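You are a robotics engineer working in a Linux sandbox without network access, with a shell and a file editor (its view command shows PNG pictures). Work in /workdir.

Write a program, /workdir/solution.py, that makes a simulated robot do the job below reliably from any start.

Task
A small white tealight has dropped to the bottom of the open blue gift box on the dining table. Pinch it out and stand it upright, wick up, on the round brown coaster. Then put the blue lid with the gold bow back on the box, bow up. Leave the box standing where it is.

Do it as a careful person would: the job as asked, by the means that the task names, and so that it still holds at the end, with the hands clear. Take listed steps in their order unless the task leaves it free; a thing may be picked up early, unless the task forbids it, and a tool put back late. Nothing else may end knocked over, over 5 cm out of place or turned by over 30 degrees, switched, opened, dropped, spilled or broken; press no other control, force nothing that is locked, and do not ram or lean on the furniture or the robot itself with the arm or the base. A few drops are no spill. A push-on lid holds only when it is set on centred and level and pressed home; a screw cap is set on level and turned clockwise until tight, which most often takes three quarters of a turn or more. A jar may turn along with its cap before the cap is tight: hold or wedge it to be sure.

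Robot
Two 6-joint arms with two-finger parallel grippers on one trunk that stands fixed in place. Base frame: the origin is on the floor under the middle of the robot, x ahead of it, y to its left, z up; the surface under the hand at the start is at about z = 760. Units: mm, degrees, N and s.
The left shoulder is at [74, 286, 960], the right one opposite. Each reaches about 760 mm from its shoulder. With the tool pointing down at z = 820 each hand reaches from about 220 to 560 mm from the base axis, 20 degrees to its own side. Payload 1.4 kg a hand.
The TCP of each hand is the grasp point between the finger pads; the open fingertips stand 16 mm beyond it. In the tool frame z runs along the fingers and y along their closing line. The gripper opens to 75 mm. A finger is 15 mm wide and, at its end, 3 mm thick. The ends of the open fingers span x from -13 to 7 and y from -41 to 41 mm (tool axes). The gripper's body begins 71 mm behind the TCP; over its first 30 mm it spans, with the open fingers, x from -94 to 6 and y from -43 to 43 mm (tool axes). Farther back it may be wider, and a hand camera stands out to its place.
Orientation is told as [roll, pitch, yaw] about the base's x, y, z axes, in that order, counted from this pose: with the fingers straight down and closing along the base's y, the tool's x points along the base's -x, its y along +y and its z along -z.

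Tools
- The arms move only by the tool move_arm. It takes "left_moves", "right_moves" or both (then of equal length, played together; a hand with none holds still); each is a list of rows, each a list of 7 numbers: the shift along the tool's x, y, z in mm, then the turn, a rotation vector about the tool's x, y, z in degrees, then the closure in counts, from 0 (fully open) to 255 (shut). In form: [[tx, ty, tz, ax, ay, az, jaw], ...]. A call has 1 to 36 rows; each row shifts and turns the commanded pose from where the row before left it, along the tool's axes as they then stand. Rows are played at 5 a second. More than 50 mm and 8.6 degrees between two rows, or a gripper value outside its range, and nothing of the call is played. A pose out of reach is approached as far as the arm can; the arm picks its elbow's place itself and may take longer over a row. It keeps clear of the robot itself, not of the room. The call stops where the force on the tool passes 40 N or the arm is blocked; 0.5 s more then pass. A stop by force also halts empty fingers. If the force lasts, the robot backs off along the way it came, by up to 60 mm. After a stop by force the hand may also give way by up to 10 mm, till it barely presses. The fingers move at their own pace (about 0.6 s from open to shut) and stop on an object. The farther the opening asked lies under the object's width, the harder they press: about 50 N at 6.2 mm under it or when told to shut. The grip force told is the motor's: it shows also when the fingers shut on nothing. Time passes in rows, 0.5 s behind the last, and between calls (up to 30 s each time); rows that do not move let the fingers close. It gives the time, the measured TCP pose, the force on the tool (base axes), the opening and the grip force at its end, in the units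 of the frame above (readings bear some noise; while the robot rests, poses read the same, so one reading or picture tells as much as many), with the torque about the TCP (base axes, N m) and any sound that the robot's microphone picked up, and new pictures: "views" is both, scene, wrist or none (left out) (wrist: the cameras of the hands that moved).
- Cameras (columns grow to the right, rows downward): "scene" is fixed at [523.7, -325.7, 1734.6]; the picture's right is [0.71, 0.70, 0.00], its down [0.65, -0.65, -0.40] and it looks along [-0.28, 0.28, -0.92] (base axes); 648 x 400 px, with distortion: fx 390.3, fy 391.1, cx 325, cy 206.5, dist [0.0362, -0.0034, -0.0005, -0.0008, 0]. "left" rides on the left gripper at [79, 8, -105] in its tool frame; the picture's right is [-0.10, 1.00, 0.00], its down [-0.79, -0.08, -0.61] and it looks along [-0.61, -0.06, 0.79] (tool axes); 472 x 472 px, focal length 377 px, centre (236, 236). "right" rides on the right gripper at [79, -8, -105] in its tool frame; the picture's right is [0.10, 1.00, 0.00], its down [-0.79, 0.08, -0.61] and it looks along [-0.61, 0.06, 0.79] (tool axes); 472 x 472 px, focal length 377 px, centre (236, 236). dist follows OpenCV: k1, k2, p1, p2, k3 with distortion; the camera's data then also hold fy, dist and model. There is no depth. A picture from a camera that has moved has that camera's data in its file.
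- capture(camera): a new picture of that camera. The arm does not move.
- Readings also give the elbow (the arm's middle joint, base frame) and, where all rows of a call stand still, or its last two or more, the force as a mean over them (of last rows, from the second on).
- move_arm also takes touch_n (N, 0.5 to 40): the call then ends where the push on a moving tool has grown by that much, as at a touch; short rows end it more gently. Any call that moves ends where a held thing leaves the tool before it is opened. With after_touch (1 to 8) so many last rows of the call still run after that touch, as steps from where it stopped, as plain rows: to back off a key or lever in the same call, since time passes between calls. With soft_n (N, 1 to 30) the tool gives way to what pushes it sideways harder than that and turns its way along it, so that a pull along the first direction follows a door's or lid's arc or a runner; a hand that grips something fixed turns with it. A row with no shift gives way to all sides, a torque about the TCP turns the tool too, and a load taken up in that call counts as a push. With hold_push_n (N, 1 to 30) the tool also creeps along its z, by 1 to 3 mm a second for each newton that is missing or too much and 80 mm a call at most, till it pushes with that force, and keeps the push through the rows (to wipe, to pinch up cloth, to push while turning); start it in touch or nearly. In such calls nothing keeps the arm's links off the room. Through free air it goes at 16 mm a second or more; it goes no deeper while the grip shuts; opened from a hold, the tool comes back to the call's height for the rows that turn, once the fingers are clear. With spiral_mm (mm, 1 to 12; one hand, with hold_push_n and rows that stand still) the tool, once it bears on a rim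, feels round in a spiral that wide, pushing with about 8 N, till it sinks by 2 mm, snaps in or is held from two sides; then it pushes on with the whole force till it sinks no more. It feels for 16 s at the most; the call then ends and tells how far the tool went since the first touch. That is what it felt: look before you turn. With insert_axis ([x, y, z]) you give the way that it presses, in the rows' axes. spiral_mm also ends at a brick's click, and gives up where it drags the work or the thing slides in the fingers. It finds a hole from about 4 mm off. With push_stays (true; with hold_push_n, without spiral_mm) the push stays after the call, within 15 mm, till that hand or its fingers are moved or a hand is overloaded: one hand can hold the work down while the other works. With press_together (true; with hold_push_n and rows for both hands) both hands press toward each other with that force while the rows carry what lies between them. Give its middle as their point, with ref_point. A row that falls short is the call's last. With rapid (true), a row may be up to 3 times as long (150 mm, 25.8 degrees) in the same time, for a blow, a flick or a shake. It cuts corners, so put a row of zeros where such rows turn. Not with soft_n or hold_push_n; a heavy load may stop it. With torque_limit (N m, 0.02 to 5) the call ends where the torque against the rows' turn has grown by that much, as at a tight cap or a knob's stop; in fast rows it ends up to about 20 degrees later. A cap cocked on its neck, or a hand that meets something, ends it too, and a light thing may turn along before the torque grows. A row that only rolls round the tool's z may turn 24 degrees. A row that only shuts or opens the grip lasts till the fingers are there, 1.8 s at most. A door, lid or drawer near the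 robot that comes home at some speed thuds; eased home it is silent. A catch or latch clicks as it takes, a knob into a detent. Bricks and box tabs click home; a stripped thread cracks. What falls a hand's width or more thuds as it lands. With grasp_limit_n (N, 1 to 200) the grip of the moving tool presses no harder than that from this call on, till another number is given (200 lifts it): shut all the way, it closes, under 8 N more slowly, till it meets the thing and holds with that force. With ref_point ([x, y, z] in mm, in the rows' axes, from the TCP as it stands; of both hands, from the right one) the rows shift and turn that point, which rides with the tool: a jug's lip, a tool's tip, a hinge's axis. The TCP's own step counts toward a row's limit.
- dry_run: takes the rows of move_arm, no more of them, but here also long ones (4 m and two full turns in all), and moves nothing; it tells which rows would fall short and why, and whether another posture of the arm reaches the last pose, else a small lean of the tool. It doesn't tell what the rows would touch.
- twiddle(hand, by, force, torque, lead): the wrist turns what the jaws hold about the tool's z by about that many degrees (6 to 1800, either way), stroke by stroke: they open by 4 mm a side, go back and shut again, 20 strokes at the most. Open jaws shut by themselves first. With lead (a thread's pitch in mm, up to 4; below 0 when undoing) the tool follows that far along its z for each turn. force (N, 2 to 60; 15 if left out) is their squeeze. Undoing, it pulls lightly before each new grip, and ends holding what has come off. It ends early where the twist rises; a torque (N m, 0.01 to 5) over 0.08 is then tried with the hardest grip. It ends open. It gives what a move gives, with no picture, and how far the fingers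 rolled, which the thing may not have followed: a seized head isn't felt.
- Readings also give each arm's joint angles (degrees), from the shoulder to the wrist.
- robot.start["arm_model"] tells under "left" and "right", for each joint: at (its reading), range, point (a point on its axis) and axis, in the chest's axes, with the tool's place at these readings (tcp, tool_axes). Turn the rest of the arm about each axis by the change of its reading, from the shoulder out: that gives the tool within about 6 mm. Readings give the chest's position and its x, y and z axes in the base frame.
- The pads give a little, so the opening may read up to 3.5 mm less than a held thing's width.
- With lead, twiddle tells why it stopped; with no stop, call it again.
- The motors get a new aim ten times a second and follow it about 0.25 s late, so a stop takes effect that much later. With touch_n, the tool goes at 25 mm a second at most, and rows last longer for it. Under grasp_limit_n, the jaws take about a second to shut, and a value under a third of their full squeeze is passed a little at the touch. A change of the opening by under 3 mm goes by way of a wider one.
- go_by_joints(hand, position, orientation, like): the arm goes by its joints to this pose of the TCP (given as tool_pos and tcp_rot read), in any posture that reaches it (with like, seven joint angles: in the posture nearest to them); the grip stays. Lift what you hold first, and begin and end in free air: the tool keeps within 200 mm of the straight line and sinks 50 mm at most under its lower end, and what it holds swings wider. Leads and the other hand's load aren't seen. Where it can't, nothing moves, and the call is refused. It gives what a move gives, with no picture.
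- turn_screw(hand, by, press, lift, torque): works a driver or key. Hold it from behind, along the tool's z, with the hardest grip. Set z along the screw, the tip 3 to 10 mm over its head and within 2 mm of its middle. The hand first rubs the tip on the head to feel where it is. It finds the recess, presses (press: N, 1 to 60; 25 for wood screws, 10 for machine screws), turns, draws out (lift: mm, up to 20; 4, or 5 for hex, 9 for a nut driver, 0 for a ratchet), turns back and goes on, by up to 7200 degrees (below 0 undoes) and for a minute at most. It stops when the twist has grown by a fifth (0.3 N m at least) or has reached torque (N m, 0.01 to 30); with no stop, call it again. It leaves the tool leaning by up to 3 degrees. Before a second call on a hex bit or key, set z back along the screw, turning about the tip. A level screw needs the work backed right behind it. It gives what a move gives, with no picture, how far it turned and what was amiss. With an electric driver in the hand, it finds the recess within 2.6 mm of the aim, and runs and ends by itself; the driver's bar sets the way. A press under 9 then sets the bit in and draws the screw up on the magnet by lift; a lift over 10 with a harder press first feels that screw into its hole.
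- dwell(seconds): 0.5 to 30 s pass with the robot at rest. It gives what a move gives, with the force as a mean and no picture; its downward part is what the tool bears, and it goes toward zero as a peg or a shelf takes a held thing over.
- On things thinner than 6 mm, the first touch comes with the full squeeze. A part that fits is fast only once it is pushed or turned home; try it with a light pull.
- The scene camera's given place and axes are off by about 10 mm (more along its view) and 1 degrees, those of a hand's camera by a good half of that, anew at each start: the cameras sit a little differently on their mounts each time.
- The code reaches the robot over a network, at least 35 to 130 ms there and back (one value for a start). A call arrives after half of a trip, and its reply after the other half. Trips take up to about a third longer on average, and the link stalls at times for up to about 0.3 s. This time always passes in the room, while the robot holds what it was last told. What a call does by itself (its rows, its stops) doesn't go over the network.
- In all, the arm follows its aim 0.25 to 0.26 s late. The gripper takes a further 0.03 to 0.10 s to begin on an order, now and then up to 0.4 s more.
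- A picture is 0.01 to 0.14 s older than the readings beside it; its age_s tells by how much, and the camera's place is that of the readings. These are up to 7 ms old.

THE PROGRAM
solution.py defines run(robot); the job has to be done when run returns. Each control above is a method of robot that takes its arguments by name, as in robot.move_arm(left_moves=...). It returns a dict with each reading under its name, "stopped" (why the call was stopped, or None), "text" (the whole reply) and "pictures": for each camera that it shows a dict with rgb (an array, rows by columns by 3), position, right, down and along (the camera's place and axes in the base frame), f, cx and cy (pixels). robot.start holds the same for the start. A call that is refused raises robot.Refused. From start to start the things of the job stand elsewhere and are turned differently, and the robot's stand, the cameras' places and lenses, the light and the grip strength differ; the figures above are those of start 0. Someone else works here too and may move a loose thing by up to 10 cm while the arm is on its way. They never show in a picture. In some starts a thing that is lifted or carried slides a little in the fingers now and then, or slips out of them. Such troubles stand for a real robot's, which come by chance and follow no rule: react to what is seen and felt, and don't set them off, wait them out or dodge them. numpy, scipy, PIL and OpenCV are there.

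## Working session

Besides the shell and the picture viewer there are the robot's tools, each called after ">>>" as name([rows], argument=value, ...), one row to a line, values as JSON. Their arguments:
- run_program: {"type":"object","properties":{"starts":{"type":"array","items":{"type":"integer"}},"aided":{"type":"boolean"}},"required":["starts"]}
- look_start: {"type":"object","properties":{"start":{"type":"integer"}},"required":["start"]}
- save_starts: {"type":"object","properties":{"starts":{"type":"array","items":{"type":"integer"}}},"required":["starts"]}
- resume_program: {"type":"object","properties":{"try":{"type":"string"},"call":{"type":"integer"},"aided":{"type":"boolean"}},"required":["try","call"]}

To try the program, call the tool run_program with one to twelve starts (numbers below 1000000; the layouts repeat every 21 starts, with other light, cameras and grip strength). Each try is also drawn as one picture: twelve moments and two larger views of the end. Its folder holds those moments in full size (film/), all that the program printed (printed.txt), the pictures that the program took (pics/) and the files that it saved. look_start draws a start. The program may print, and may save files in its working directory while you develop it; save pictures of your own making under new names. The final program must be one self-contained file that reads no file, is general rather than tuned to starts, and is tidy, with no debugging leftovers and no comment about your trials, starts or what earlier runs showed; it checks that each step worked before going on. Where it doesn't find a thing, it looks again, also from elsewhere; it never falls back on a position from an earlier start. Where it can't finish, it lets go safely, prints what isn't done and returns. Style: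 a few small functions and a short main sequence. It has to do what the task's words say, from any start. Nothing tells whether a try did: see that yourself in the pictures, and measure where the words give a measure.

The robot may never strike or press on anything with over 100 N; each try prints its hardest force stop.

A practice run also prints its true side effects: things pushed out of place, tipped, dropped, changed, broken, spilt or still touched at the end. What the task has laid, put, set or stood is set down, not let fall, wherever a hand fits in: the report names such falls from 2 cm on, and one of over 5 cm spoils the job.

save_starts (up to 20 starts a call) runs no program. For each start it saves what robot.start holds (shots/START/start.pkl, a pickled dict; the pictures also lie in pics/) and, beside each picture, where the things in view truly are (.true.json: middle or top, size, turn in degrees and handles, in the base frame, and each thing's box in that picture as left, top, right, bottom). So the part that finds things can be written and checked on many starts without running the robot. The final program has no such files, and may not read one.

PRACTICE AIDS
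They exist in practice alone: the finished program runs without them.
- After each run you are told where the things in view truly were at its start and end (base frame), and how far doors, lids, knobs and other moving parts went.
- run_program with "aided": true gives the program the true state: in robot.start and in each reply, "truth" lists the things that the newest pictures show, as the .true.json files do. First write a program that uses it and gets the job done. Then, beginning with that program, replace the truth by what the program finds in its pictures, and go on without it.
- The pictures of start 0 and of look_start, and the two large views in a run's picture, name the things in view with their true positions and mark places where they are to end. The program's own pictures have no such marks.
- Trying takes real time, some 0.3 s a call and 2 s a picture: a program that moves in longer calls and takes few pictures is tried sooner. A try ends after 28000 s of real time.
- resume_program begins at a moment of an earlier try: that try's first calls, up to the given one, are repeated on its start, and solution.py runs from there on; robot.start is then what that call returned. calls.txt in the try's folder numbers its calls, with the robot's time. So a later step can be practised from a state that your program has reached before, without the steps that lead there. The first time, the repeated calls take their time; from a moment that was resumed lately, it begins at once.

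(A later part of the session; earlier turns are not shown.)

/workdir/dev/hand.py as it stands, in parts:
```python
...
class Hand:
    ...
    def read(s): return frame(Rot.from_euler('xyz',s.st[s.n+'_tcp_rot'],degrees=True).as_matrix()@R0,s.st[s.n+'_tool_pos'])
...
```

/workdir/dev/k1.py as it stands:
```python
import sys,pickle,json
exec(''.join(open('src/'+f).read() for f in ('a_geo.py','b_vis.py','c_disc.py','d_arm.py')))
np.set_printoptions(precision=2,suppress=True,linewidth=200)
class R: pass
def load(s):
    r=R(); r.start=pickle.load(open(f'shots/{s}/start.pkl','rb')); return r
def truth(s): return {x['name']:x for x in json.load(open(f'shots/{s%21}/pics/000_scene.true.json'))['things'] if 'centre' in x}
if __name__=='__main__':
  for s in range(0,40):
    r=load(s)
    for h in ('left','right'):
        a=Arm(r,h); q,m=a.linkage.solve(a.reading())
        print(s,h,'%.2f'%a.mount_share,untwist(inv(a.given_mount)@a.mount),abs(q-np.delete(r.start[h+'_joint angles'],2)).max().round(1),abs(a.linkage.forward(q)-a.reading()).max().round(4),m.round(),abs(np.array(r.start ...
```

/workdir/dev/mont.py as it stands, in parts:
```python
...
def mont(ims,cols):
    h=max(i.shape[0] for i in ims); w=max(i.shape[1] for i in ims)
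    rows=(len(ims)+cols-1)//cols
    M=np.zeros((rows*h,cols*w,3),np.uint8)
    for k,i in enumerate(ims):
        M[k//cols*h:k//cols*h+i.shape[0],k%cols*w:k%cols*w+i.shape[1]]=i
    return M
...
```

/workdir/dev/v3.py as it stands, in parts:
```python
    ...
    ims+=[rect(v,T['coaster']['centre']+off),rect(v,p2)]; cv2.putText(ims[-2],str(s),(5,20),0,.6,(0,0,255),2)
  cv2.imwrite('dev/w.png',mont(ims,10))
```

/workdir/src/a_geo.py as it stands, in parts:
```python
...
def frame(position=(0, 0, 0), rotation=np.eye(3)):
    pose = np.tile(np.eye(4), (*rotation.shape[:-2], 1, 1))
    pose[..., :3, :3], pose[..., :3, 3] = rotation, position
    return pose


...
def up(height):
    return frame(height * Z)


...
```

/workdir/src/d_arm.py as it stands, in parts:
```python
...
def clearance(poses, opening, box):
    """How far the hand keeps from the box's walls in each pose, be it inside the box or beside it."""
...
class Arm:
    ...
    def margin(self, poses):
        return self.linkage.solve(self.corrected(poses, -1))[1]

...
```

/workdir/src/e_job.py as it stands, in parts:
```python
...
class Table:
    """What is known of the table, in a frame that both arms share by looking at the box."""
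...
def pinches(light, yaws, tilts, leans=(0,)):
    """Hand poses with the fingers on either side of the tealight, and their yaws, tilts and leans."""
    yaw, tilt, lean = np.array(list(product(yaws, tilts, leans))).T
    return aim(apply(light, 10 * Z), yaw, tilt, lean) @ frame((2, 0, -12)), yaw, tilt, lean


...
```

```bash
cd /workdir && echo == 10; grep -B14 -A14 "Setback" runs/010_start10/printed.txt | cut -c1-200; echo == 8; grep -B22 -A10 "Setback" runs/010_start8/printed.txt | cut -c1-200; echo == 9; grep -B4 -A3 '!!' runs/010_start9/printed.txt | cut -c1-220
```

```text
== 10
    plan_lid ('left', 25, '[533.8 161.1 830.5] y-2.0 s0.0')
  move l watch<shut_box<attempt t=57 [402.5 382.5 950. ] y14 t12 m64 miss [ 4.1 -0.2  1.2] w 74.4
  look 9 l watch<shut_box<attempt mount 1.00 light [479.0, -3.0, 774.0] y-128.0 t0 | x lid [441.0, 402.0, 786.0] y-33.0 t0 | t box [520.0, 170.0, 808.0] y-90.0 t0 | aster [479.0, 1.0, 763.0] y153.0 t0
    track lid_edges 0.99 [454.8 413.1 758.4] y-34.4 s2.6
    correct l [-0.   0.  -1.6  1.8  1.8  0. ] => [22.2 13.9 -4. ] [-2.3  3.3 -0.2]
    plan_lid ('left', 25, '[533.8 161.1 830.5] y-2.0 s0.0')
  move l watch<take_lid<shut_box t=59 [418.9 437.6 902.7] y-34 t20 m84 miss [ 3.  -0.2 -0.3] w 74.4
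  look 10 l watch<take_lid<shut_box mount 1.00 light [479.0, -3.0, 774.0] y-128.0 t0 | x lid [441.0, 402.0, 786.0] y-33.0 t0 | t box [520.0, 170.0, 808.0] y-90.0 t0 | aster [479.0, 1.0, 763.0] y153.0 
    track lid_edges 1.00 [454.8 416.3 760.8] y-34.6 s0.5
    correct l [-0.   0.   0.8  0.5 -0.1 -0. ] => [24.2 15.9 -4.7] [-2.7  3.7 -0.2]
  move l travel<take_lid<shut_box t=60 [449.5 420.  910. ] y-35 t25 m90 miss [1.8 0.5 0. ] w 74.4
  move l travel<take_lid<shut_box t=61 [449.5 420.  843.6] y-35 t25 m119 miss [2.5 0.5 0.1] w 74.4
  look 11 l take_lid<shut_box<attempt mount 1.00 light [479.0, -3.0, 774.0] y-128.0 t0 | x lid [477.0, 357.0, 786.0] y-33.0 t0 | t box [520.0, 170.0, 808.0] y-90.0 t0 | aster [479.0, 1.0, 763.0] y153.
    track lid_edges 0.31 None
Setback: the lid is not where it was
  move l park<retreat<attempt t=64 [313.1 338.  955.8] y-0 t11 m60 miss [1.5 1.1 3.1] w 74.4
    track box_edges 0.88 [533.8 161.7 760.3] y0.2 s0.6
  move l watch<survey<attempt t=66 [482.1 176.8 970.3] y-16 t12 m37 miss [ 2.7 -0.7  0.9] w 74.4
  look 12 l watch<survey<attempt mount 1.00 light [479.0, -3.0, 774.0] y-128.0 t0 | x lid [491.0, 340.0, 786.0] y-34.0 t0 | t box [520.0, 170.0, 808.0] y-90.0 t0 | aster [479.0, 1.0, 763.0] y153.0 t0
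    track box_edges 0.93 [533.3 158.6 760.7] y-2.0 s3.1
    correct l [ 0.   0.   0.7 -3.1  0.  -0. ] => [23.4 -4.9 -5.2] [ 0.5  3.6 -0.1]
  move l park<survey<attempt t=69 [312.7 326.5 955.1] y-0 t11 m60 miss [-1.6 -1.8 -0.6] w 74.4
  move r watch<survey<attempt t=72 [457.8  85.5 941.8] y44 t32 m33 miss [0.5 0.1 3.8] w 75.0
  look 13 r watch<survey<attempt mount 1.00 light [479.0, -3.0, 774.0] y-128.0 t0 | x lid [491.0, 340.0, 786.0] y-34.0 t0 | t box [520.0, 170.0, 808.0] y-90.0 t0 | aster [479.0, 1.0, 763.0] y153.0 t0
    track box_edges 0.83 [534.8 160.7 759.8] y-2.1 s0.1
    correct r [ 1.5  2.2 -0.2 -0.   0.1 -0. ] => [ 9.3 -1.6 -6.1] [-4.  -1.1 -0.8]
  move r park<survey<attempt t=75 [ 312.5 -343.8  954.4] y-1 t16 m60 miss [ 1.6 -0.5  0.4] w 75.0
    track lid_edges 0.99 [504.6 330.2 755.1] y-33.4 s1.8
    plan_lid ('left', 25, '[533.3 158.6 830.5] y-2.0 s0.0')
== 8
    plan_lid ('left', 45, '[ 473.2 -119.6  830.5] y-88.2 s0.0')
  move l watch<take_lid<shut_box t=55 [372.5 204.6 902.5] y-9 t20 m101 miss [ 0.2 -0.8  1.1] w 75.0
  look 10 l watch<take_lid<shut_box mount 1.00 light [419.0, -373.0, 774.0] y-102.0 t0 | x lid [407.0, 178.0, 786.0] y169.0 t0 | t box [470.0, -133.0, 808.0] y-90.0 t0 | aster [418.0, -371.0, 763.0] y
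    track lid_edges 1.00 [415.8 196.2 761. ] y-8.6 s0.5
    correct l [ 0.   0.   1.  -0.2 -0.5  0. ] => [12.3 15.9 -2.7] [ 1.8  1.2 -0.4]
  move l travel<take_lid<shut_box t=57 [407.4 197.5 910. ] y-9 t45 m78 miss [-1.  -0.6  1.3] w 75.0
  move l travel<take_lid<shut_box t=58 [407.4 197.5 840.9] y-9 t45 m61 miss [ 0.9 -0.2  0.6] w 75.0
  look 11 l take_lid<shut_box<attempt mount 1.00 light [419.0, -373.0, 774.0] y-102.0 t0 | x lid [407.0, 178.0, 786.0] y169.0 t0 | t box [470.0, -133.0, 808.0] y-90.0 t0 | aster [418.0, -371.0, 763.0]
    track lid_edges 0.83 [415.1 194.2 760.6] y-9.0 s1.0
    correct l [ 0.   0.   0.6 -1.  -0.3  0. ] => [12.9 11.8 -2.8] [ 2.8  1.4 -0.4]
  move l take_lid<shut_box<attempt t=60 [406.7 195.6 805.9] y-9 t45 m54 miss [-0.2  0.2 -1.3] w 44.9
  look 12 l take_lid<shut_box<attempt mount 1.00 light [419.0, -373.0, 774.0] y-102.0 t0 | x lid [407.0, 178.0, 786.0] y169.0 t0 | t box [470.0, -133.0, 808.0] y-90.0 t0 | aster [418.0, -371.0, 763.0]
    track lid_edges 0.60 [413.6 194.1 760.3] y-8.9 s0.2
  grip l 0 -> 16.4
  look 13 l lid_in_hand<take_lid<shut_box mount 1.00 light [419.0, -373.0, 774.0] y-102.0 t0 | x lid [396.0, 182.0, 916.0] y163.0 t13 | t box [470.0, -133.0, 808.0] y-90.0 t0 | aster [418.0, -371.0, 7
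    track lid_edges 0.51 [361.5 202.9 900.1] y-8.5 s14.6
    lid_in_hand (array([56.8, -2.4, -0.1]), array([-178.8,  -58.3,  178.5]))
  move l seat_lid<shut_box<attempt t=70 [ 476.  -149.5  938.8] y-89 t58 m41 miss [-0.   0.4 -0.4] w 16.5
  move r watch<seat_lid<shut_box t=72 [ 358.7 -283.1  941.9] y55 t43 m85 miss [-0.6  0.3 -0.7] w 75.0
  look 14 r watch<seat_lid<shut_box mount 1.00 light [419.0, -373.0, 774.0] y-102.0 t0 | x lid [473.0, -172.0, 915.0] y84.0 t3 | t box [470.0, -133.0, 808.0] y-90.0 t0 | aster [418.0, -371.0, 763.0] y
  look 15 l lid_in_hand<seat_lid<shut_box mount 1.00 light [419.0, -373.0, 774.0] y-102.0 t0 | x lid [473.0, -172.0, 915.0] y84.0 t3 | t box [470.0, -133.0, 808.0] y-90.0 t0 | aster [418.0, -371.0, 76
    track lid_edges 0.44 None
Setback: the lid hangs askew
  move l travel<retreat<attempt t=75 [406.5 195.8 910. ] y-9 t45 m77 miss [-0.7 -0.5 -1.2] w 16.5
  move l travel<retreat<attempt t=76 [406.5 195.8 864.6] y-9 t45 m65 miss [-0.1  1.5 -1.6] w 16.5
  move l retreat<attempt<run t=78 [406.5 195.8 804.6] y-9 t45 m54 miss [11.3 -3.6 14.2] w 16.7
  grip l 45 -> 44.7
  move l park<retreat<attempt t=83 [308.8 350.2 957.4] y-0 t14 m60 miss [-0.4 -0.8 -0.7] w 74.6
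  move r park<retreat<attempt t=85 [ 303.8 -321.3  955. ] y-0 t14 m61 miss [-0.  -0.2 -0.5] w 75.0
    track box_edges 0.90 [ 473.  -119.4  777. ] y-0.2 s0.7
  move r watch<survey<attempt t=87 [ 424.  -140.9  969.9] y24 t12 m45 miss [-1.4  0.6  1.5] w 75.0
  look 16 r watch<survey<attempt mount 1.00 light [419.0, -373.0, 774.0] y-102.0 t0 | x lid [413.0, 177.0, 786.0] y163.0 t0 | t box [470.0, -133.0, 808.0] y-90.0 t0 | aster [418.0, -371.0, 763.0] y-49
    track box_edges 0.97 [ 473.3 -119.2  759.7] y1.8 s0.2
== 9
  move r pinch_light<fetch_light<stand_light t=23 [456.2 -70.7 806. ] y-1 t25 m94 miss [0.2 0.5 0.1] w 48.0
  move r pinch_light<fetch_light<stand_light t=24 [456.2 -70.7 784. ] y-1 t25 m98 miss [1.8 0.5 3.1] w 48.0
  grip r 0 -> 36.4
    pinch_light True
  !! right None ["right hand out of reach, approached as far as the arm can: row 10 (row 10: the arm would meet the robot's body; short by 32.0 mm and 0.0 degrees)"]
  move r watch<place_light<stand_light t=30 [ 233.2 -315.   903.4] y-0 t25 m60 miss [21.5 22.9  5.1] w 36.4
  look 4 r watch<place_light<stand_light mount 1.00 light [270.0, -281.0, 896.0] y-89.0 t2 | x lid [343.0, 191.0, 786.0] y-13.0 t0 | t box [470.0, -57.0, 808.0] y-90.0 t0 | aster [329.0, -302.0, 763.0] y-96.0 t0
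    find_coaster [ 312.5 -310.   760. ] y-0.0 s0.0
```

```bash
cd /workdir && for s in 11 15 16; do echo == $s; sed -n '/look 3 /,/pinch_light True/p' runs/010_start$s/printed.txt | grep -v "track\|correct" | cut -c1-125; done
```

```text
== 11
  look 3 r watch<look_into_box<fetch_light mount 1.00 light [520.0, -196.0, 772.0] y-90.0 t0 | x lid [436.0, 78.0, 786.0] y39
    find_light [-0.2  0.4  4. ] y-0.0 s0.0
  move r travel<pinch_light<fetch_light t=18 [ 523.  -178.5  910. ] y-1 t25 m97 miss [ 1.1 -0.  -1.1] w 47.9
  move r travel<pinch_light<fetch_light t=20 [ 523.  -178.5  879. ] y-1 t25 m110 miss [1.8 1.1 3.3] w 47.9
  move r pinch_light<fetch_light<stand_light t=22 [ 523.  -178.5  806. ] y-1 t25 m132 miss [-0.4  0.3 -1.1] w 47.9
  move r pinch_light<fetch_light<stand_light t=23 [ 523.  -178.5  784. ] y-1 t25 m137 miss [3.  1.  4.1] w 47.9
  grip r 0 -> 0.0
    pinch_light False
  move r watch<look_into_box<locate_light t=27 [ 510.6 -178.6  919.2] y-1 t10 m45 miss [ 0.4 -0.1  1.9] w 74.9
  look 4 r watch<look_into_box<locate_light mount 1.00 light [495.0, -161.0, 772.0] y-84.0 t0 | x lid [436.0, 78.0, 786.0] y3
    find_light [-26.  36.   4.] y-0.0 s0.0
  move r watch<look_into_box<fetch_light t=28 [ 511.4 -180.7  919.2] y-2 t10 m45 miss [-0.2  0.   1.2] w 74.9
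  look 5 r watch<look_into_box<fetch_light mount 1.00 light [495.0, -161.0, 772.0] y-84.0 t0 | x lid [436.0, 78.0, 786.0] y39
    find_light [-26.  36.   4.] y-0.0 s0.0
  move r travel<drag_light<fetch_light t=29 [ 507.2 -149.2  910. ] y-2 t15 m71 miss [0.6 0.2 0.1] w 6.8
  move r travel<drag_light<fetch_light t=30 [ 507.2 -149.2  822.2] y-2 t15 m102 miss [1.  1.2 2.1] w 6.8
  move r drag_light<fetch_light<stand_light t=32 [ 507.2 -149.2  801.2] y-2 t15 m107 miss [1.3 0.9 3.2] w 6.8
    drag_light None
  move r watch<look_into_box<locate_light t=39 [ 511.7 -180.7  919.2] y-2 t10 m45 miss [ 2.3 -0.6  5.3] w 74.9
  look 6 r watch<look_into_box<locate_light mount 1.00 light [514.0, -182.0, 772.0] y-84.0 t0 | x lid [436.0, 78.0, 786.0] y3
    find_light [-6.6 15.2  4. ] y-0.0 s0.0
  move r watch<look_into_box<fetch_light t=42 [ 530.7 -198.7  919.2] y89 t10 m25 miss [0.2 3.1 1.9] w 74.9
  look 7 r watch<look_into_box<fetch_light mount 1.00 light [514.0, -182.0, 772.0] y-84.0 t0 | x lid [436.0, 78.0, 786.0] y39
    find_light [-6.  14.4  4. ] y-0.0 s0.0
  move r travel<pinch_light<fetch_light t=43 [ 525.5 -174.5  910. ] y89 t30 m44 miss [ 1.3 -1.  -1. ] w 47.9
  move r travel<pinch_light<fetch_light t=44 [ 525.5 -174.5  878.4] y89 t30 m57 miss [2.1 0.1 2.2] w 47.9
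  move r pinch_light<fetch_light<stand_light t=46 [ 525.5 -174.5  805.4] y89 t30 m77 miss [ 0.3  0.  -1.3] w 47.9
  move r pinch_light<fetch_light<stand_light t=48 [ 525.5 -174.5  783.4] y89 t30 m77 miss [1.6 0.3 2. ] w 47.9
  grip r 0 -> 36.4
    pinch_light True
== 15
  look 3 l watch<look_into_box<fetch_light mount 1.00 light [520.0, 192.0, 772.0] y-90.0 t0 | x lid [505.0, 431.0, 786.0] y-3
    find_light [-0.1  0.3  4. ] y-0.0 s0.0
  move l travel<pinch_light<fetch_light t=19 [520.5 190.3 910. ] y-3 t25 m91 miss [ 1.2  0.4 -0.2] w 47.9
  move l travel<pinch_light<fetch_light t=20 [520.5 190.3 879. ] y-3 t25 m103 miss [ 1.7 -0.8  4.3] w 47.9
  move l pinch_light<fetch_light<stand_light t=22 [520.5 190.3 806. ] y-3 t25 m125 miss [ 0.1 -0.8  1. ] w 47.9
  move l pinch_light<fetch_light<stand_light t=23 [520.5 190.3 784. ] y-3 t25 m129 miss [ 4.1 -0.6 10.2] w 47.9
    pinch_light False
  move l watch<look_into_box<locate_light t=26 [508.4 190.7 919.6] y-3 t10 m38 miss [-1.1  0.3  0.6] w 74.9
  look 4 l watch<look_into_box<locate_light mount 1.00 light [544.0, 214.0, 772.0] y-93.0 t0 | x lid [505.0, 431.0, 786.0] y-
    find_light [24.2 21.1  4. ] y-0.0 s0.0
  move l watch<look_into_box<fetch_light t=29 [523.8 210.6 919.6] y-78 t10 m24 miss [ 0.7 -0.3  0.2] w 74.9
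  look 5 l watch<look_into_box<fetch_light mount 1.00 light [544.0, 214.0, 772.0] y-93.0 t0 | x lid [505.0, 431.0, 786.0] y-3
    find_light [24.5 21.7  4. ] y-0.0 s0.0
  move l travel<drag_light<fetch_light t=30 [551.9 208.8 910. ] y-78 t20 m46 miss [ 0.2  0.9 -3.7] w 7.3
  move l travel<drag_light<fetch_light t=32 [551.9 208.8 822. ] y-78 t20 m76 miss [-0.1  0.3 -0.3] w 7.3
  move l drag_light<fetch_light<stand_light t=33 [551.9 208.8 801. ] y-78 t20 m80 miss [ 0.6 -0.5  2.1] w 7.3
    drag_light None
  move l watch<look_into_box<locate_light t=41 [512.1 190.  919.6] y-4 t10 m40 miss [ 0.4 -1.8  1.5] w 74.5
  look 6 l watch<look_into_box<locate_light mount 1.00 light [534.0, 202.0, 772.0] y-93.0 t0 | x lid [505.0, 431.0, 786.0] y-
    find_light [14.5  9.6  4. ] y-0.0 s0.0
  move l watch<look_into_box<fetch_light t=42 [509.2 192.4 919.6] y-3 t10 m38 miss [0.3 0.1 1.9] w 74.5
  look 7 l watch<look_into_box<fetch_light mount 1.00 light [534.0, 202.0, 772.0] y-93.0 t0 | x lid [505.0, 431.0, 786.0] y-3
    find_light [14.8  9.2  4. ] y-0.0 s0.0
  move l travel<pinch_light<fetch_light t=44 [534.4 198.6 910. ] y-3 t35 m117 miss [ 0.4 -0.2 -1.6] w 47.6
  move l travel<pinch_light<fetch_light t=45 [534.4 198.6 877.6] y-3 t35 m130 miss [ 0.8 -1.3  2.5] w 47.6
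  move l pinch_light<fetch_light<stand_light t=47 [534.4 198.6 804.6] y-3 t35 m143 miss [-0.2 -0.2  0.1] w 47.6
  move l pinch_light<fetch_light<stand_light t=48 [534.4 198.6 782.6] y-3 t35 m141 miss [0.1 0.2 1.8] w 47.6
  grip l 0 -> 37.4
    pinch_light True
== 16
  look 3 r watch<look_into_box<fetch_light mount 1.00 light [520.0, -52.0, 772.0] y-90.0 t0 | x lid [461.0, 97.0, 786.0] y90.
    find_light [0.  0.5 4. ] y-0.0 s0.0
  move r travel<pinch_light<fetch_light t=20 [507.7 -52.1 910. ] y1 t25 m29 miss [ 0.3  1.3 -4. ] w 48.0
  move r travel<pinch_light<fetch_light t=21 [507.7 -52.1 879. ] y1 t25 m41 miss [-0.2  0.3 -2.5] w 48.0
  move r pinch_light<fetch_light<stand_light t=23 [507.7 -52.1 806. ] y1 t25 m60 miss [-0.1  0.1  0.4] w 48.0
  move r pinch_light<fetch_light<stand_light t=24 [507.7 -52.1 784. ] y1 t25 m64 miss [ 3.   1.6 12.4] w 48.0
    pinch_light False
  move r watch<look_into_box<locate_light t=28 [488.2 -62.3 917.6] y1 t14 m16 miss [1.6 0.6 1.6] w 75.0
  look 4 r watch<look_into_box<locate_light mount 1.00 light [524.0, -82.0, 772.0] y-87.0 t0 | x lid [461.0, 97.0, 786.0] y90
    find_light [  4.5 -28.5   4. ] y-0.0 s0.0
  move r watch<look_into_box<fetch_light t=29 [488.2 -62.4 917.6] y1 t14 m15 miss [1.3 0.7 1.2] w 75.0
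  look 5 r watch<look_into_box<fetch_light mount 1.00 light [524.0, -82.0, 772.0] y-87.0 t0 | x lid [461.0, 97.0, 786.0] y90.
    find_light [  4.5 -28.5   4. ] y-0.0 s0.0
  move r travel<drag_light<fetch_light t=30 [513.4 -74.2 910. ] y1 t30 m37 miss [ 0.3  0.7 -2.6] w 7.3
  move r travel<drag_light<fetch_light t=32 [513.4 -74.2 821.1] y1 t30 m63 miss [-0.1  0.7  3.3] w 7.3
  move r drag_light<fetch_light<stand_light t=33 [513.4 -74.2 800.1] y1 t30 m67 miss [0.5 0.  2.8] w 7.3
    drag_light None
  move r watch<look_into_box<locate_light t=40 [488.3 -62.  917.6] y1 t14 m16 miss [ 1.  -0.5  1.7] w 75.0
  look 6 r watch<look_into_box<locate_light mount 1.00 light [528.0, -71.0, 772.0] y-87.0 t0 | x lid [461.0, 97.0, 786.0] y90
    find_light [  8.2 -19.1   4. ] y-0.0 s0.0
  move r watch<look_into_box<fetch_light t=43 [504.9 -78.  917.6] y91 t14 m10 miss [-1.7 -1.  -3.9] w 75.0
  look 7 r watch<look_into_box<fetch_light mount 1.00 light [528.0, -71.0, 772.0] y-87.0 t0 | x lid [461.0, 97.0, 786.0] y90.
    find_light [  7.2 -19.8   4. ] y-0.0 s0.0
  move r travel<pinch_light<fetch_light t=45 [523.3 -74.9 910. ] y91 t15 m17 miss [-1.4 -1.3 -6.4] w 48.0
  move r travel<pinch_light<fetch_light t=46 [523.3 -74.9 880. ] y91 t15 m27 miss [ 0.8  0.3 -2.1] w 48.0
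  move r pinch_light<fetch_light<stand_light t=48 [523.3 -74.9 807. ] y91 t15 m47 miss [-0.3  0.3 -1. ] w 48.0
  move r pinch_light<fetch_light<stand_light t=49 [523.3 -74.9 785. ] y91 t15 m50 miss [0.1 0.1 2.4] w 48.0
  grip r 0 -> 37.2
    pinch_light True
```

```bash
cd /workdir && cat dev/mont.py; cat > dev/looks.py <<'EOF'
import sys,pickle,glob; sys.path.insert(0,'dev')
from mont import *
ims=[]
for spec in sys.argv[1:]:
    run,ns=spec.split(':'); L=pickle.load(open(glob.glob(f'runs/{run}/log.pkl')[0],'rb'))
    for n in ns.split(','):
        im=L[int(n)]['rgb'][::-1,::-1,::-1].copy(); cv2.putText(im,f'{run} {n}',(5,20),0,0.6,(0,0,255),2); ims.append(im)
cv2.imwrite('dev/w.png',mont(ims,min(4,len(ims))))
EOF
python dev/looks.py 010_start8:11,12,13,15 010_start3:12,13,19,20 010_start11:9 010_start15:9 010_start3:5 010_start10:11; grep -H "lid_in_hand (" runs/010_*/printed.txt runs/009_*/printed.txt | cut -c6-120
```

```text
import pickle,cv2,numpy as np,sys
def mont(ims,cols):
    h=max(i.shape[0] for i in ims); w=max(i.shape[1] for i in ims)
    rows=(len(ims)+cols-1)//cols
    M=np.zeros((rows*h,cols*w,3),np.uint8)
    for k,i in enumerate(ims):
        M[k//cols*h:k//cols*h+i.shape[0],k%cols*w:k%cols*w+i.shape[1]]=i
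    return M
if __name__=='__main__':
  for g in range(2):
    ims=[]
    for s in range(g*12,g*12+12):
        d=pickle.load(open(f'shots/{s}/start.pkl','rb'))
        im=d['pictures']['scene']['rgb'][:,:,::-1].copy()
        cv2.putText(im,str(s),(5,25),0,0.9,(0,0,255),2)
        ims.append(im)
    cv2.imwrite(f'dev/scene{g}.png',mont(ims,3))
010_start1/printed.txt:    lid_in_hand (array([27.1, -0.1, 37.4]), array([ 174.3,  -45.1, -171.9]))
010_start1/printed.txt:    lid_in_hand (array([27.5, -0.1, 37.4]), array([ 174.3,  -45.1, -172. ]))
010_start10/printed.txt:    lid_in_hand (array([17.6, -0.3, 51.2]), array([-179.9,  -24.1,  179.7]))
010_start10/printed.txt:    lid_in_hand (array([17.7, -0.5, 50.9]), array([-179.9,  -24. ,  179.8]))
010_start11/printed.txt:    lid_in_hand (array([17.9, -0.5, 43.6]), array([ 177.8,  -29.7, -175.9]))
010_start11/printed.txt:    lid_in_hand (array([18. ,  0. , 43.9]), array([ 178.3,  -29.4, -176.6]))
010_start13/printed.txt:    lid_in_hand (array([15.5,  0.1, 44.3]), array([-179.3,   24.9,    1.6]))
010_start13/printed.txt:    lid_in_hand (array([14.7,  0. , 44.7]), array([-179.7,   25. ,    1.2]))
010_start14/printed.txt:    lid_in_hand (array([26.4,  0.2, 38.7]), array([ 173.6,  -44.5, -171.3]))
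010_start14/printed.txt:    lid_in_hand (array([26.3, -0.2, 38.3]), array([ 173.6,  -44.6, -171.3]))
010_start15/printed.txt:    lid_in_hand (array([14.8, -0.2, 45.8]), array([ 179.6,  -25.1, -178.6]))
010_start15/printed.txt:    lid_in_hand (array([14.8, -0.4, 46. ]), array([ 179.6,  -25.1, -178.9]))
010_start16/printed.txt:    lid_in_hand (array([25.2,  0.4, 39.9]), array([-173.3,   44.4,    8.9]))
010_start16/printed.txt:    lid_in_hand (array([26.2, -0.6, 38.8]), array([-173.8,   44.8,    8.3]))
010_start3/printed.txt:    lid_in_hand (array([15.4,  0.2, 46.2]), array([ 179. ,  -24.8, -178.5]))
010_start3/printed.txt:    lid_in_hand (array([15.8, -0.1, 45.8]), array([ 179.5,  -24.9, -178.9]))
010_start3/printed.txt:    lid_in_hand (array([16.8, -0.4, 45.8]), array([ 179.4,  -25. , -178.8]))
010_start3/printed.txt:    lid_in_hand (array([27.1,  0.2, 37. ]), array([ 173.8,  -45. , -171.6]))
010_start3/printed.txt:    lid_in_hand (array([26.8,  0.2, 37.3]), array([ 173.9,  -45.1, -171.7]))
010_start3/printed.txt:    lid_in_hand (array([26.8,  0.5, 37.1]), array([ 174. ,  -45.1, -171.8]))
010_start6/printed.txt:    lid_in_hand (array([35.6,  0.3, 48.8]), array([179.3, -44.4, 179.7]))
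010_start6/printed.txt:    lid_in_hand (array([35.1, -0.6, 48.5]), array([179.3, -44.2, 179.7]))
010_start8/printed.txt:    lid_in_hand (array([56.8, -2.4, -0.1]), array([-178.8,  -58.3,  178.5]))
010_start8/printed.txt:    lid_in_hand (array([26.3, -0.8, 37.1]), array([ 173.1,  -44.6, -171.1]))
010_start8/printed.txt:    lid_in_hand (array([26. , -0.8, 37.3]), array([ 173. ,  -44.5, -171.1]))
010_start9/printed.txt:    lid_in_hand (array([24.2,  0.5, 40.4]), array([ 175.4,  -39.7, -172.8]))
010_start9/printed.txt:    lid_in_hand (array([23.8,  0.2, 40.5]), array([ 175.1,  -39.6, -172.5]))
009_start0/printed.txt:    lid_in_hand (array([36. , -0.4, 35.6]), array([ 171.6,  -54.2, -169.6]))
009_start0/printed.txt:    lid_in_hand (array([36.5, -0.3, 35.5]), array([ 171.5,  -54.2, -169.4]))
009_start2/printed.txt:    lid_in_hand (array([15.9,  0.4, 47.7]), array([ 179.6,  -24.9, -179.3]))
009_start2/printed.txt:    lid_in_hand (array([14.7,  0.3, 47.5]), array([ 179.8,  -24.8, -179.9]))
```

View /workdir/dev/w.png

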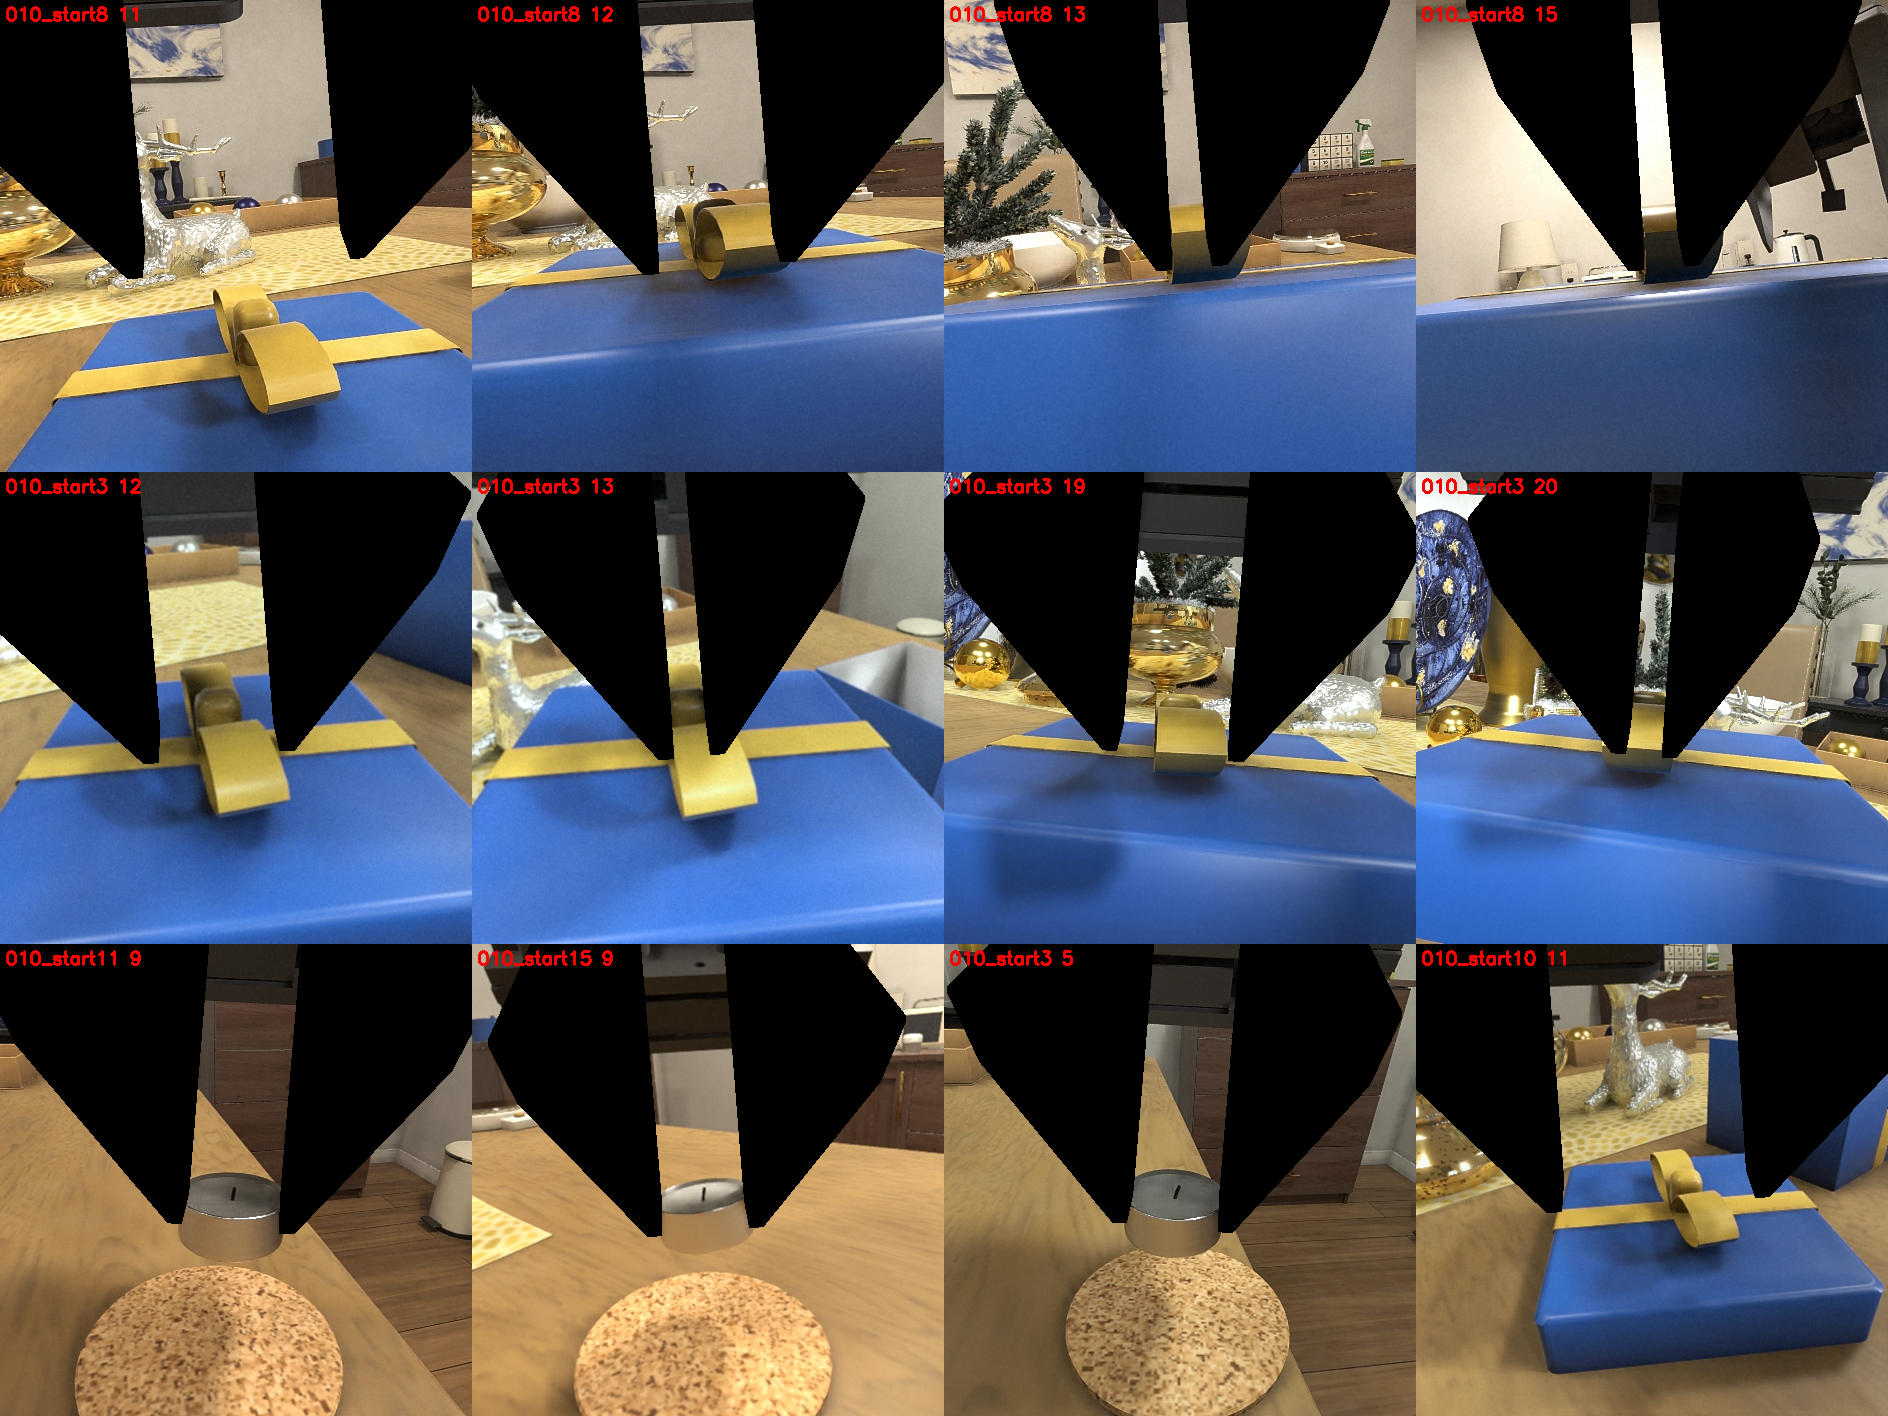

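```bash
cd /workdir && for s in 6 10; do grep -B5 -A5 "grip . 0 -> 1" runs/010_start$s/printed.txt | cut -c1-170; done; sed -n 52,62p runs/010_start6/calls.txt | cut -c1-200
cat > dev/k3.py <<'EOF'
import sys,time,glob; sys.path.insert(0,'dev')
from k1 import load,truth
exec(''.join(open(f).read() for f in sorted(glob.glob('src/*.py'))))
np.set_printoptions(precision=0,suppress=True,linewidth=200)
tb=Table(load(12)); arm=tb.arms[1]
print(arm.linkage.lengths,arm.linkage.base,arm.linkage.wrist,arm.linkage.limits)
box=frame([536,0,760])
for x in (615,625,635,645,655):
    co=frame([x,-285,760])
    for t in (20,25,30,35,40,45,50,55):
        p=pinches(co@up(4),[0],[t])[0]
        print(x,t,[arm.margin(up(h)@p).round() for h in (0,50,110,126)],end=' | ')
    print()
for yaw in range(-30,91,15):
  for t in (15,25,35,45):
    p=pinches(box@up(4),[yaw],[t])[0]
    print(yaw,t,[arm.margin(up(h)@p).round()[0] for h in (0,110)],[clearance(up(h)@p,48,box).round()[0] for h in (0,50)],end=' | ')
  print()
EOF
python dev/k3.py
```

```text
    track lid_edges 0.94 [405.6 100.7 758.6] y60.6 s0.4
    correct r [ 0.   0.  -1.4 -0.3 -0.3  0. ] => [-10.3 -16.5   2.4] [ 2.5 -1.3 -0. ]
  move r take_lid<shut_box<attempt t=63 [401.8  94.1 807.4] y61 t35 m87 miss [-0.4 -0.6 -1.4] w 45.1
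  look 12 r take_lid<shut_box<attempt mount 1.00 light [556.0, -355.0, 774.0] y-101.0 t0 | x lid [404.0, 117.0, 786.0] y60.0 t0 | t box [520.0, -143.0, 808.0] y-90.0 t0
    track lid_edges 0.73 [405.4 101.1 759.6] y60.6 s0.0
  grip r 0 -> 16.5
  look 13 r lid_in_hand<take_lid<shut_box mount 1.00 light [556.0, -355.0, 774.0] y-101.0 t0 | x lid [398.0, 110.0, 905.0] y60.0 t11 | t box [520.0, -143.0, 808.0] y-90.0
    track lid_edges 0.83 [397.   88.9 880.8] y61.1 s11.3
    lid_in_hand (array([35.6,  0.3, 48.8]), array([179.3, -44.4, 179.7]))
  move r seat_lid<shut_box<attempt t=71 [ 500.5 -154.6  950.2] y1 t44 m130 miss [-0.1 -1.  -1.8] w 14.6
  move l watch<seat_lid<shut_box t=73 [394.3  10.8 941.9] y-55 t43 m130 miss [-0.8  0.8  1.1] w 75.0
    track lid_edges 0.87 [506.4 346.6 760. ] y-35.3 s0.4
    correct l [ 0.  -0.   0.   0.2 -0.3 -0. ] => [26.7  8.7 -4.2] [-1.7  4.2 -0.1]
  move l take_lid<shut_box<attempt t=84 [501.1 350.4 808.6] y-35 t25 m135 miss [-0.3 -0.3 -2. ] w 44.4
  look 17 l take_lid<shut_box<attempt mount 1.00 light [479.0, -3.0, 774.0] y-128.0 t0 | x lid [491.0, 340.0, 786.0] y-34.0 t0 | t box [520.0, 170.0, 808.0] y-90.0 t0 | a
    track lid_edges 0.68 [506.6 347.  760. ] y-35.4 s0.1
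  grip l 0 -> 15.0
  look 18 l lid_in_hand<take_lid<shut_box mount 1.00 light [479.0, -3.0, 774.0] y-128.0 t0 | x lid [482.0, 341.0, 910.0] y-33.0 t1 | t box [520.0, 170.0, 808.0] y-90.0 t0
    track lid_edges 0.77 [498.5 346.6 885. ] y-35.2 s1.3
    lid_in_hand (array([17.6, -0.3, 51.2]), array([-179.9,  -24.1,  179.7]))
  move l seat_lid<shut_box<attempt t=91 [528.4 159.1 944.5] y-2 t24 m69 miss [0.2 1.8 0.7] w 15.0
  move r watch<seat_lid<shut_box t=94 [418.8  -4.9 941.7] y55 t43 m140 miss [ 0.2  0.8 -0.2] w 75.0
52 60.1 s move_arm
53 60.1 s capture
54 61.6 s move_arm
55 62.3 s move_arm
56 63.1 s move_arm
57 63.1 s capture
58 64.2 s move_arm
59 65.4 s move_arm
60 66.9 s move_arm
61 67.0 s capture
62 70.6 s move_arm
[ 20. 264. 252.  74.] [  60. -300.  960.] [ -44.   -0. -166.] [[-148.  173.]
 [ -88.  118.]
 [   2.  175.]
 [ -88.   88.]
 [   2.  178.]
 [-118.  118.]]
615 20 [array([23.]), array([14.]), array([-3.]), array([-8.])] | 615 25 [array([46.]), array([37.]), array([19.]), array([14.])] | 615 30 [array([67.]), array([59.]), array([42.]), array([36.])] | 615 35 [array([89.]), array([81.]), array([64.]), array([58.])] | 615 40 [array([109.]), array([102.]), array([86.]), array([80.])] | 615 45 [array([129.]), array([123.]), array([108.]), array([102.])] | 615 50 [array([140.]), array([143.]), array([129.]), array([123.])] | 615 55 [array([120.]), array([136.]), array([144.]), array([144.])] | 
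625 20 [array([13.]), array([5.]), array([-12.]), array([-18.])] | 625 25 [array([36.]), array([27.]), array([10.]), array([4.])] | 625 30 [array([58.]), array([49.]), array([32.]), array([27.])] | 625 35 [array([79.]), array([71.]), array([54.]), array([49.])] | 625 40 [array([99.]), array([92.]), array([77.]), array([71.])] | 625 45 [array([119.]), array([113.]), array([98.]), array([93.])] | 625 50 [array([137.]), array([133.]), array([119.]), array([114.])] | 625 55 [array([123.]), array([140.]), array([139.]), array([134.])] | 
635 20 [array([4.]), array([-5.]), array([-22.]), array([-27.])] | 635 25 [array([26.]), array([17.]), array([0.]), array([-5.])] | 635 30 [array([48.]), array([39.]), array([23.]), array([17.])] | 635 35 [array([69.]), array([61.]), array([45.]), array([40.])] | 635 40 [array([89.]), array([83.]), array([67.]), array([62.])] | 635 45 [array([109.]), array([103.]), array([89.]), array([83.])] | 635 50 [array([127.]), array([123.]), array([110.]), array([105.])] | 635 55 [array([126.]), array([141.]), array([129.]), array([125.])] | 
645 20 [array([-6.]), array([-15.]), array([-31.]), array([-36.])] | 645 25 [array([16.]), array([7.]), array([-9.]), array([-14.])] | 645 30 [array([38.]), array([30.]), array([13.]), array([8.])] | 645 35 [array([59.]), array([51.]), array([36.]), array([30.])] | 645 40 [array([79.]), array([73.]), array([58.]), array([52.])] | 645 45 [array([99.]), array([93.]), array([79.]), array([74.])] | 645 50 [array([117.]), array([113.]), array([100.]), array([95.])] | 645 55 [array([130.]), array([131.]), array([120.]), array([115.])] | 
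655 20 [array([-16.]), array([-25.]), array([-41.]), array([-46.])] | 655 25 [array([6.]), array([-2.]), array([-18.]), array([-24.])] | 655 30 [array([28.]), array([20.]), array([4.]), array([-1.])] | 655 35 [array([49.]), array([42.]), array([26.]), array([21.])] | 655 40 [array([70.]), array([63.]), array([48.]), array([43.])] | 655 45 [array([89.]), array([84.]), array([70.]), array([65.])] | 655 50 [array([107.]), array([103.]), array([90.]), array([86.])] | 655 55 [array([123.]), array([121.]), array([110.]), array([106.])] | 
-30 15 [np.float64(-20.0), np.float64(-45.0)] [np.float64(-7.0), np.float64(15.0)] | -30 25 [np.float64(-0.0), np.float64(-26.0)] [np.float64(-1.0), np.float64(12.0)] | -30 35 [np.float64(17.0), np.float64(-7.0)] [np.float64(-10.0), np.float64(6.0)] | -30 45 [np.float64(32.0), np.float64(11.0)] [np.float64(-21.0), np.float64(1.0)] | 
-15 15 [np.float64(-14.0), np.float64(-40.0)] [np.float64(-4.0), np.float64(16.0)] | -15 25 [np.float64(15.0), np.float64(-10.0)] [np.float64(4.0), np.float64(12.0)] | -15 35 [np.float64(43.0), np.float64(19.0)] [np.float64(-8.0), np.float64(9.0)] | -15 45 [np.float64(69.0), np.float64(48.0)] [np.float64(-20.0), np.float64(4.0)] | 
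0 15 [np.float64(-10.0), np.float64(-35.0)] [np.float64(-0.0), np.float64(18.0)] | 0 25 [np.float64(27.0), np.float64(1.0)] [np.float64(12.0), np.float64(16.0)] | 0 35 [np.float64(63.0), np.float64(39.0)] [np.float64(1.0), np.float64(15.0)] | 0 45 [np.float64(97.0), np.float64(76.0)] [np.float64(-11.0), np.float64(10.0)] | 
15 15 [np.float64(-7.0), np.float64(-33.0)] [np.float64(-4.0), np.float64(16.0)] | 15 25 [np.float64(35.0), np.float64(9.0)] [np.float64(4.0), np.float64(12.0)] | 15 35 [np.float64(76.0), np.float64(52.0)] [np.float64(-8.0), np.float64(9.0)] | 15 45 [np.float64(114.0), np.float64(93.0)] [np.float64(-20.0), np.float64(4.0)] | 
30 15 [np.float64(-6.0), np.float64(-32.0)] [np.float64(-7.0), np.float64(15.0)] | 30 25 [np.float64(38.0), np.float64(12.0)] [np.float64(-1.0), np.float64(12.0)] | 30 35 [np.float64(81.0), np.float64(57.0)] [np.float64(-10.0), np.float64(6.0)] | 30 45 [np.float64(121.0), np.float64(100.0)] [np.float64(-21.0), np.float64(1.0)] | 
45 15 [np.float64(-7.0), np.float64(-32.0)] [np.float64(-7.0), np.float64(15.0)] | 45 25 [np.float64(36.0), np.float64(11.0)] [np.float64(-1.0), np.float64(12.0)] | 45 35 [np.float64(79.0), np.float64(54.0)] [np.float64(-10.0), np.float64(6.0)] | 45 45 [np.float64(118.0), np.float64(97.0)] [np.float64(-20.0), np.float64(1.0)] | 
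60 15 [np.float64(-9.0), np.float64(-35.0)] [np.float64(-7.0), np.float64(15.0)] | 60 25 [np.float64(30.0), np.float64(4.0)] [np.float64(-1.0), np.float64(12.0)] | 60 35 [np.float64(68.0), np.float64(43.0)] [np.float64(-10.0), np.float64(6.0)] | 60 45 [np.float64(103.0), np.float64(82.0)] [np.float64(-21.0), np.float64(1.0)] | 
75 15 [np.float64(-13.0), np.float64(-38.0)] [np.float64(-4.0), np.float64(16.0)] | 75 25 [np.float64(19.0), np.float64(-6.0)] [np.float64(4.0), np.float64(12.0)] | 75 35 [np.float64(50.0), np.float64(25.0)] [np.float64(-8.0), np.float64(9.0)] | 75 45 [np.float64(78.0), np.float64(57.0)] [np.float64(-20.0), np.float64(4.0)] | 
90 15 [np.float64(-18.0), np.float64(-43.0)] [np.float64(-0.0), np.float64(18.0)] | 90 25 [np.float64(4.0), np.float64(-21.0)] [np.float64(12.0), np.float64(16.0)] | 90 35 [np.float64(25.0), np.float64(1.0)] [np.float64(1.0), np.float64(15.0)] | 90 45 [np.float64(44.0), np.float64(23.0)] [np.float64(-11.0), np.float64(10.0)] | 
```

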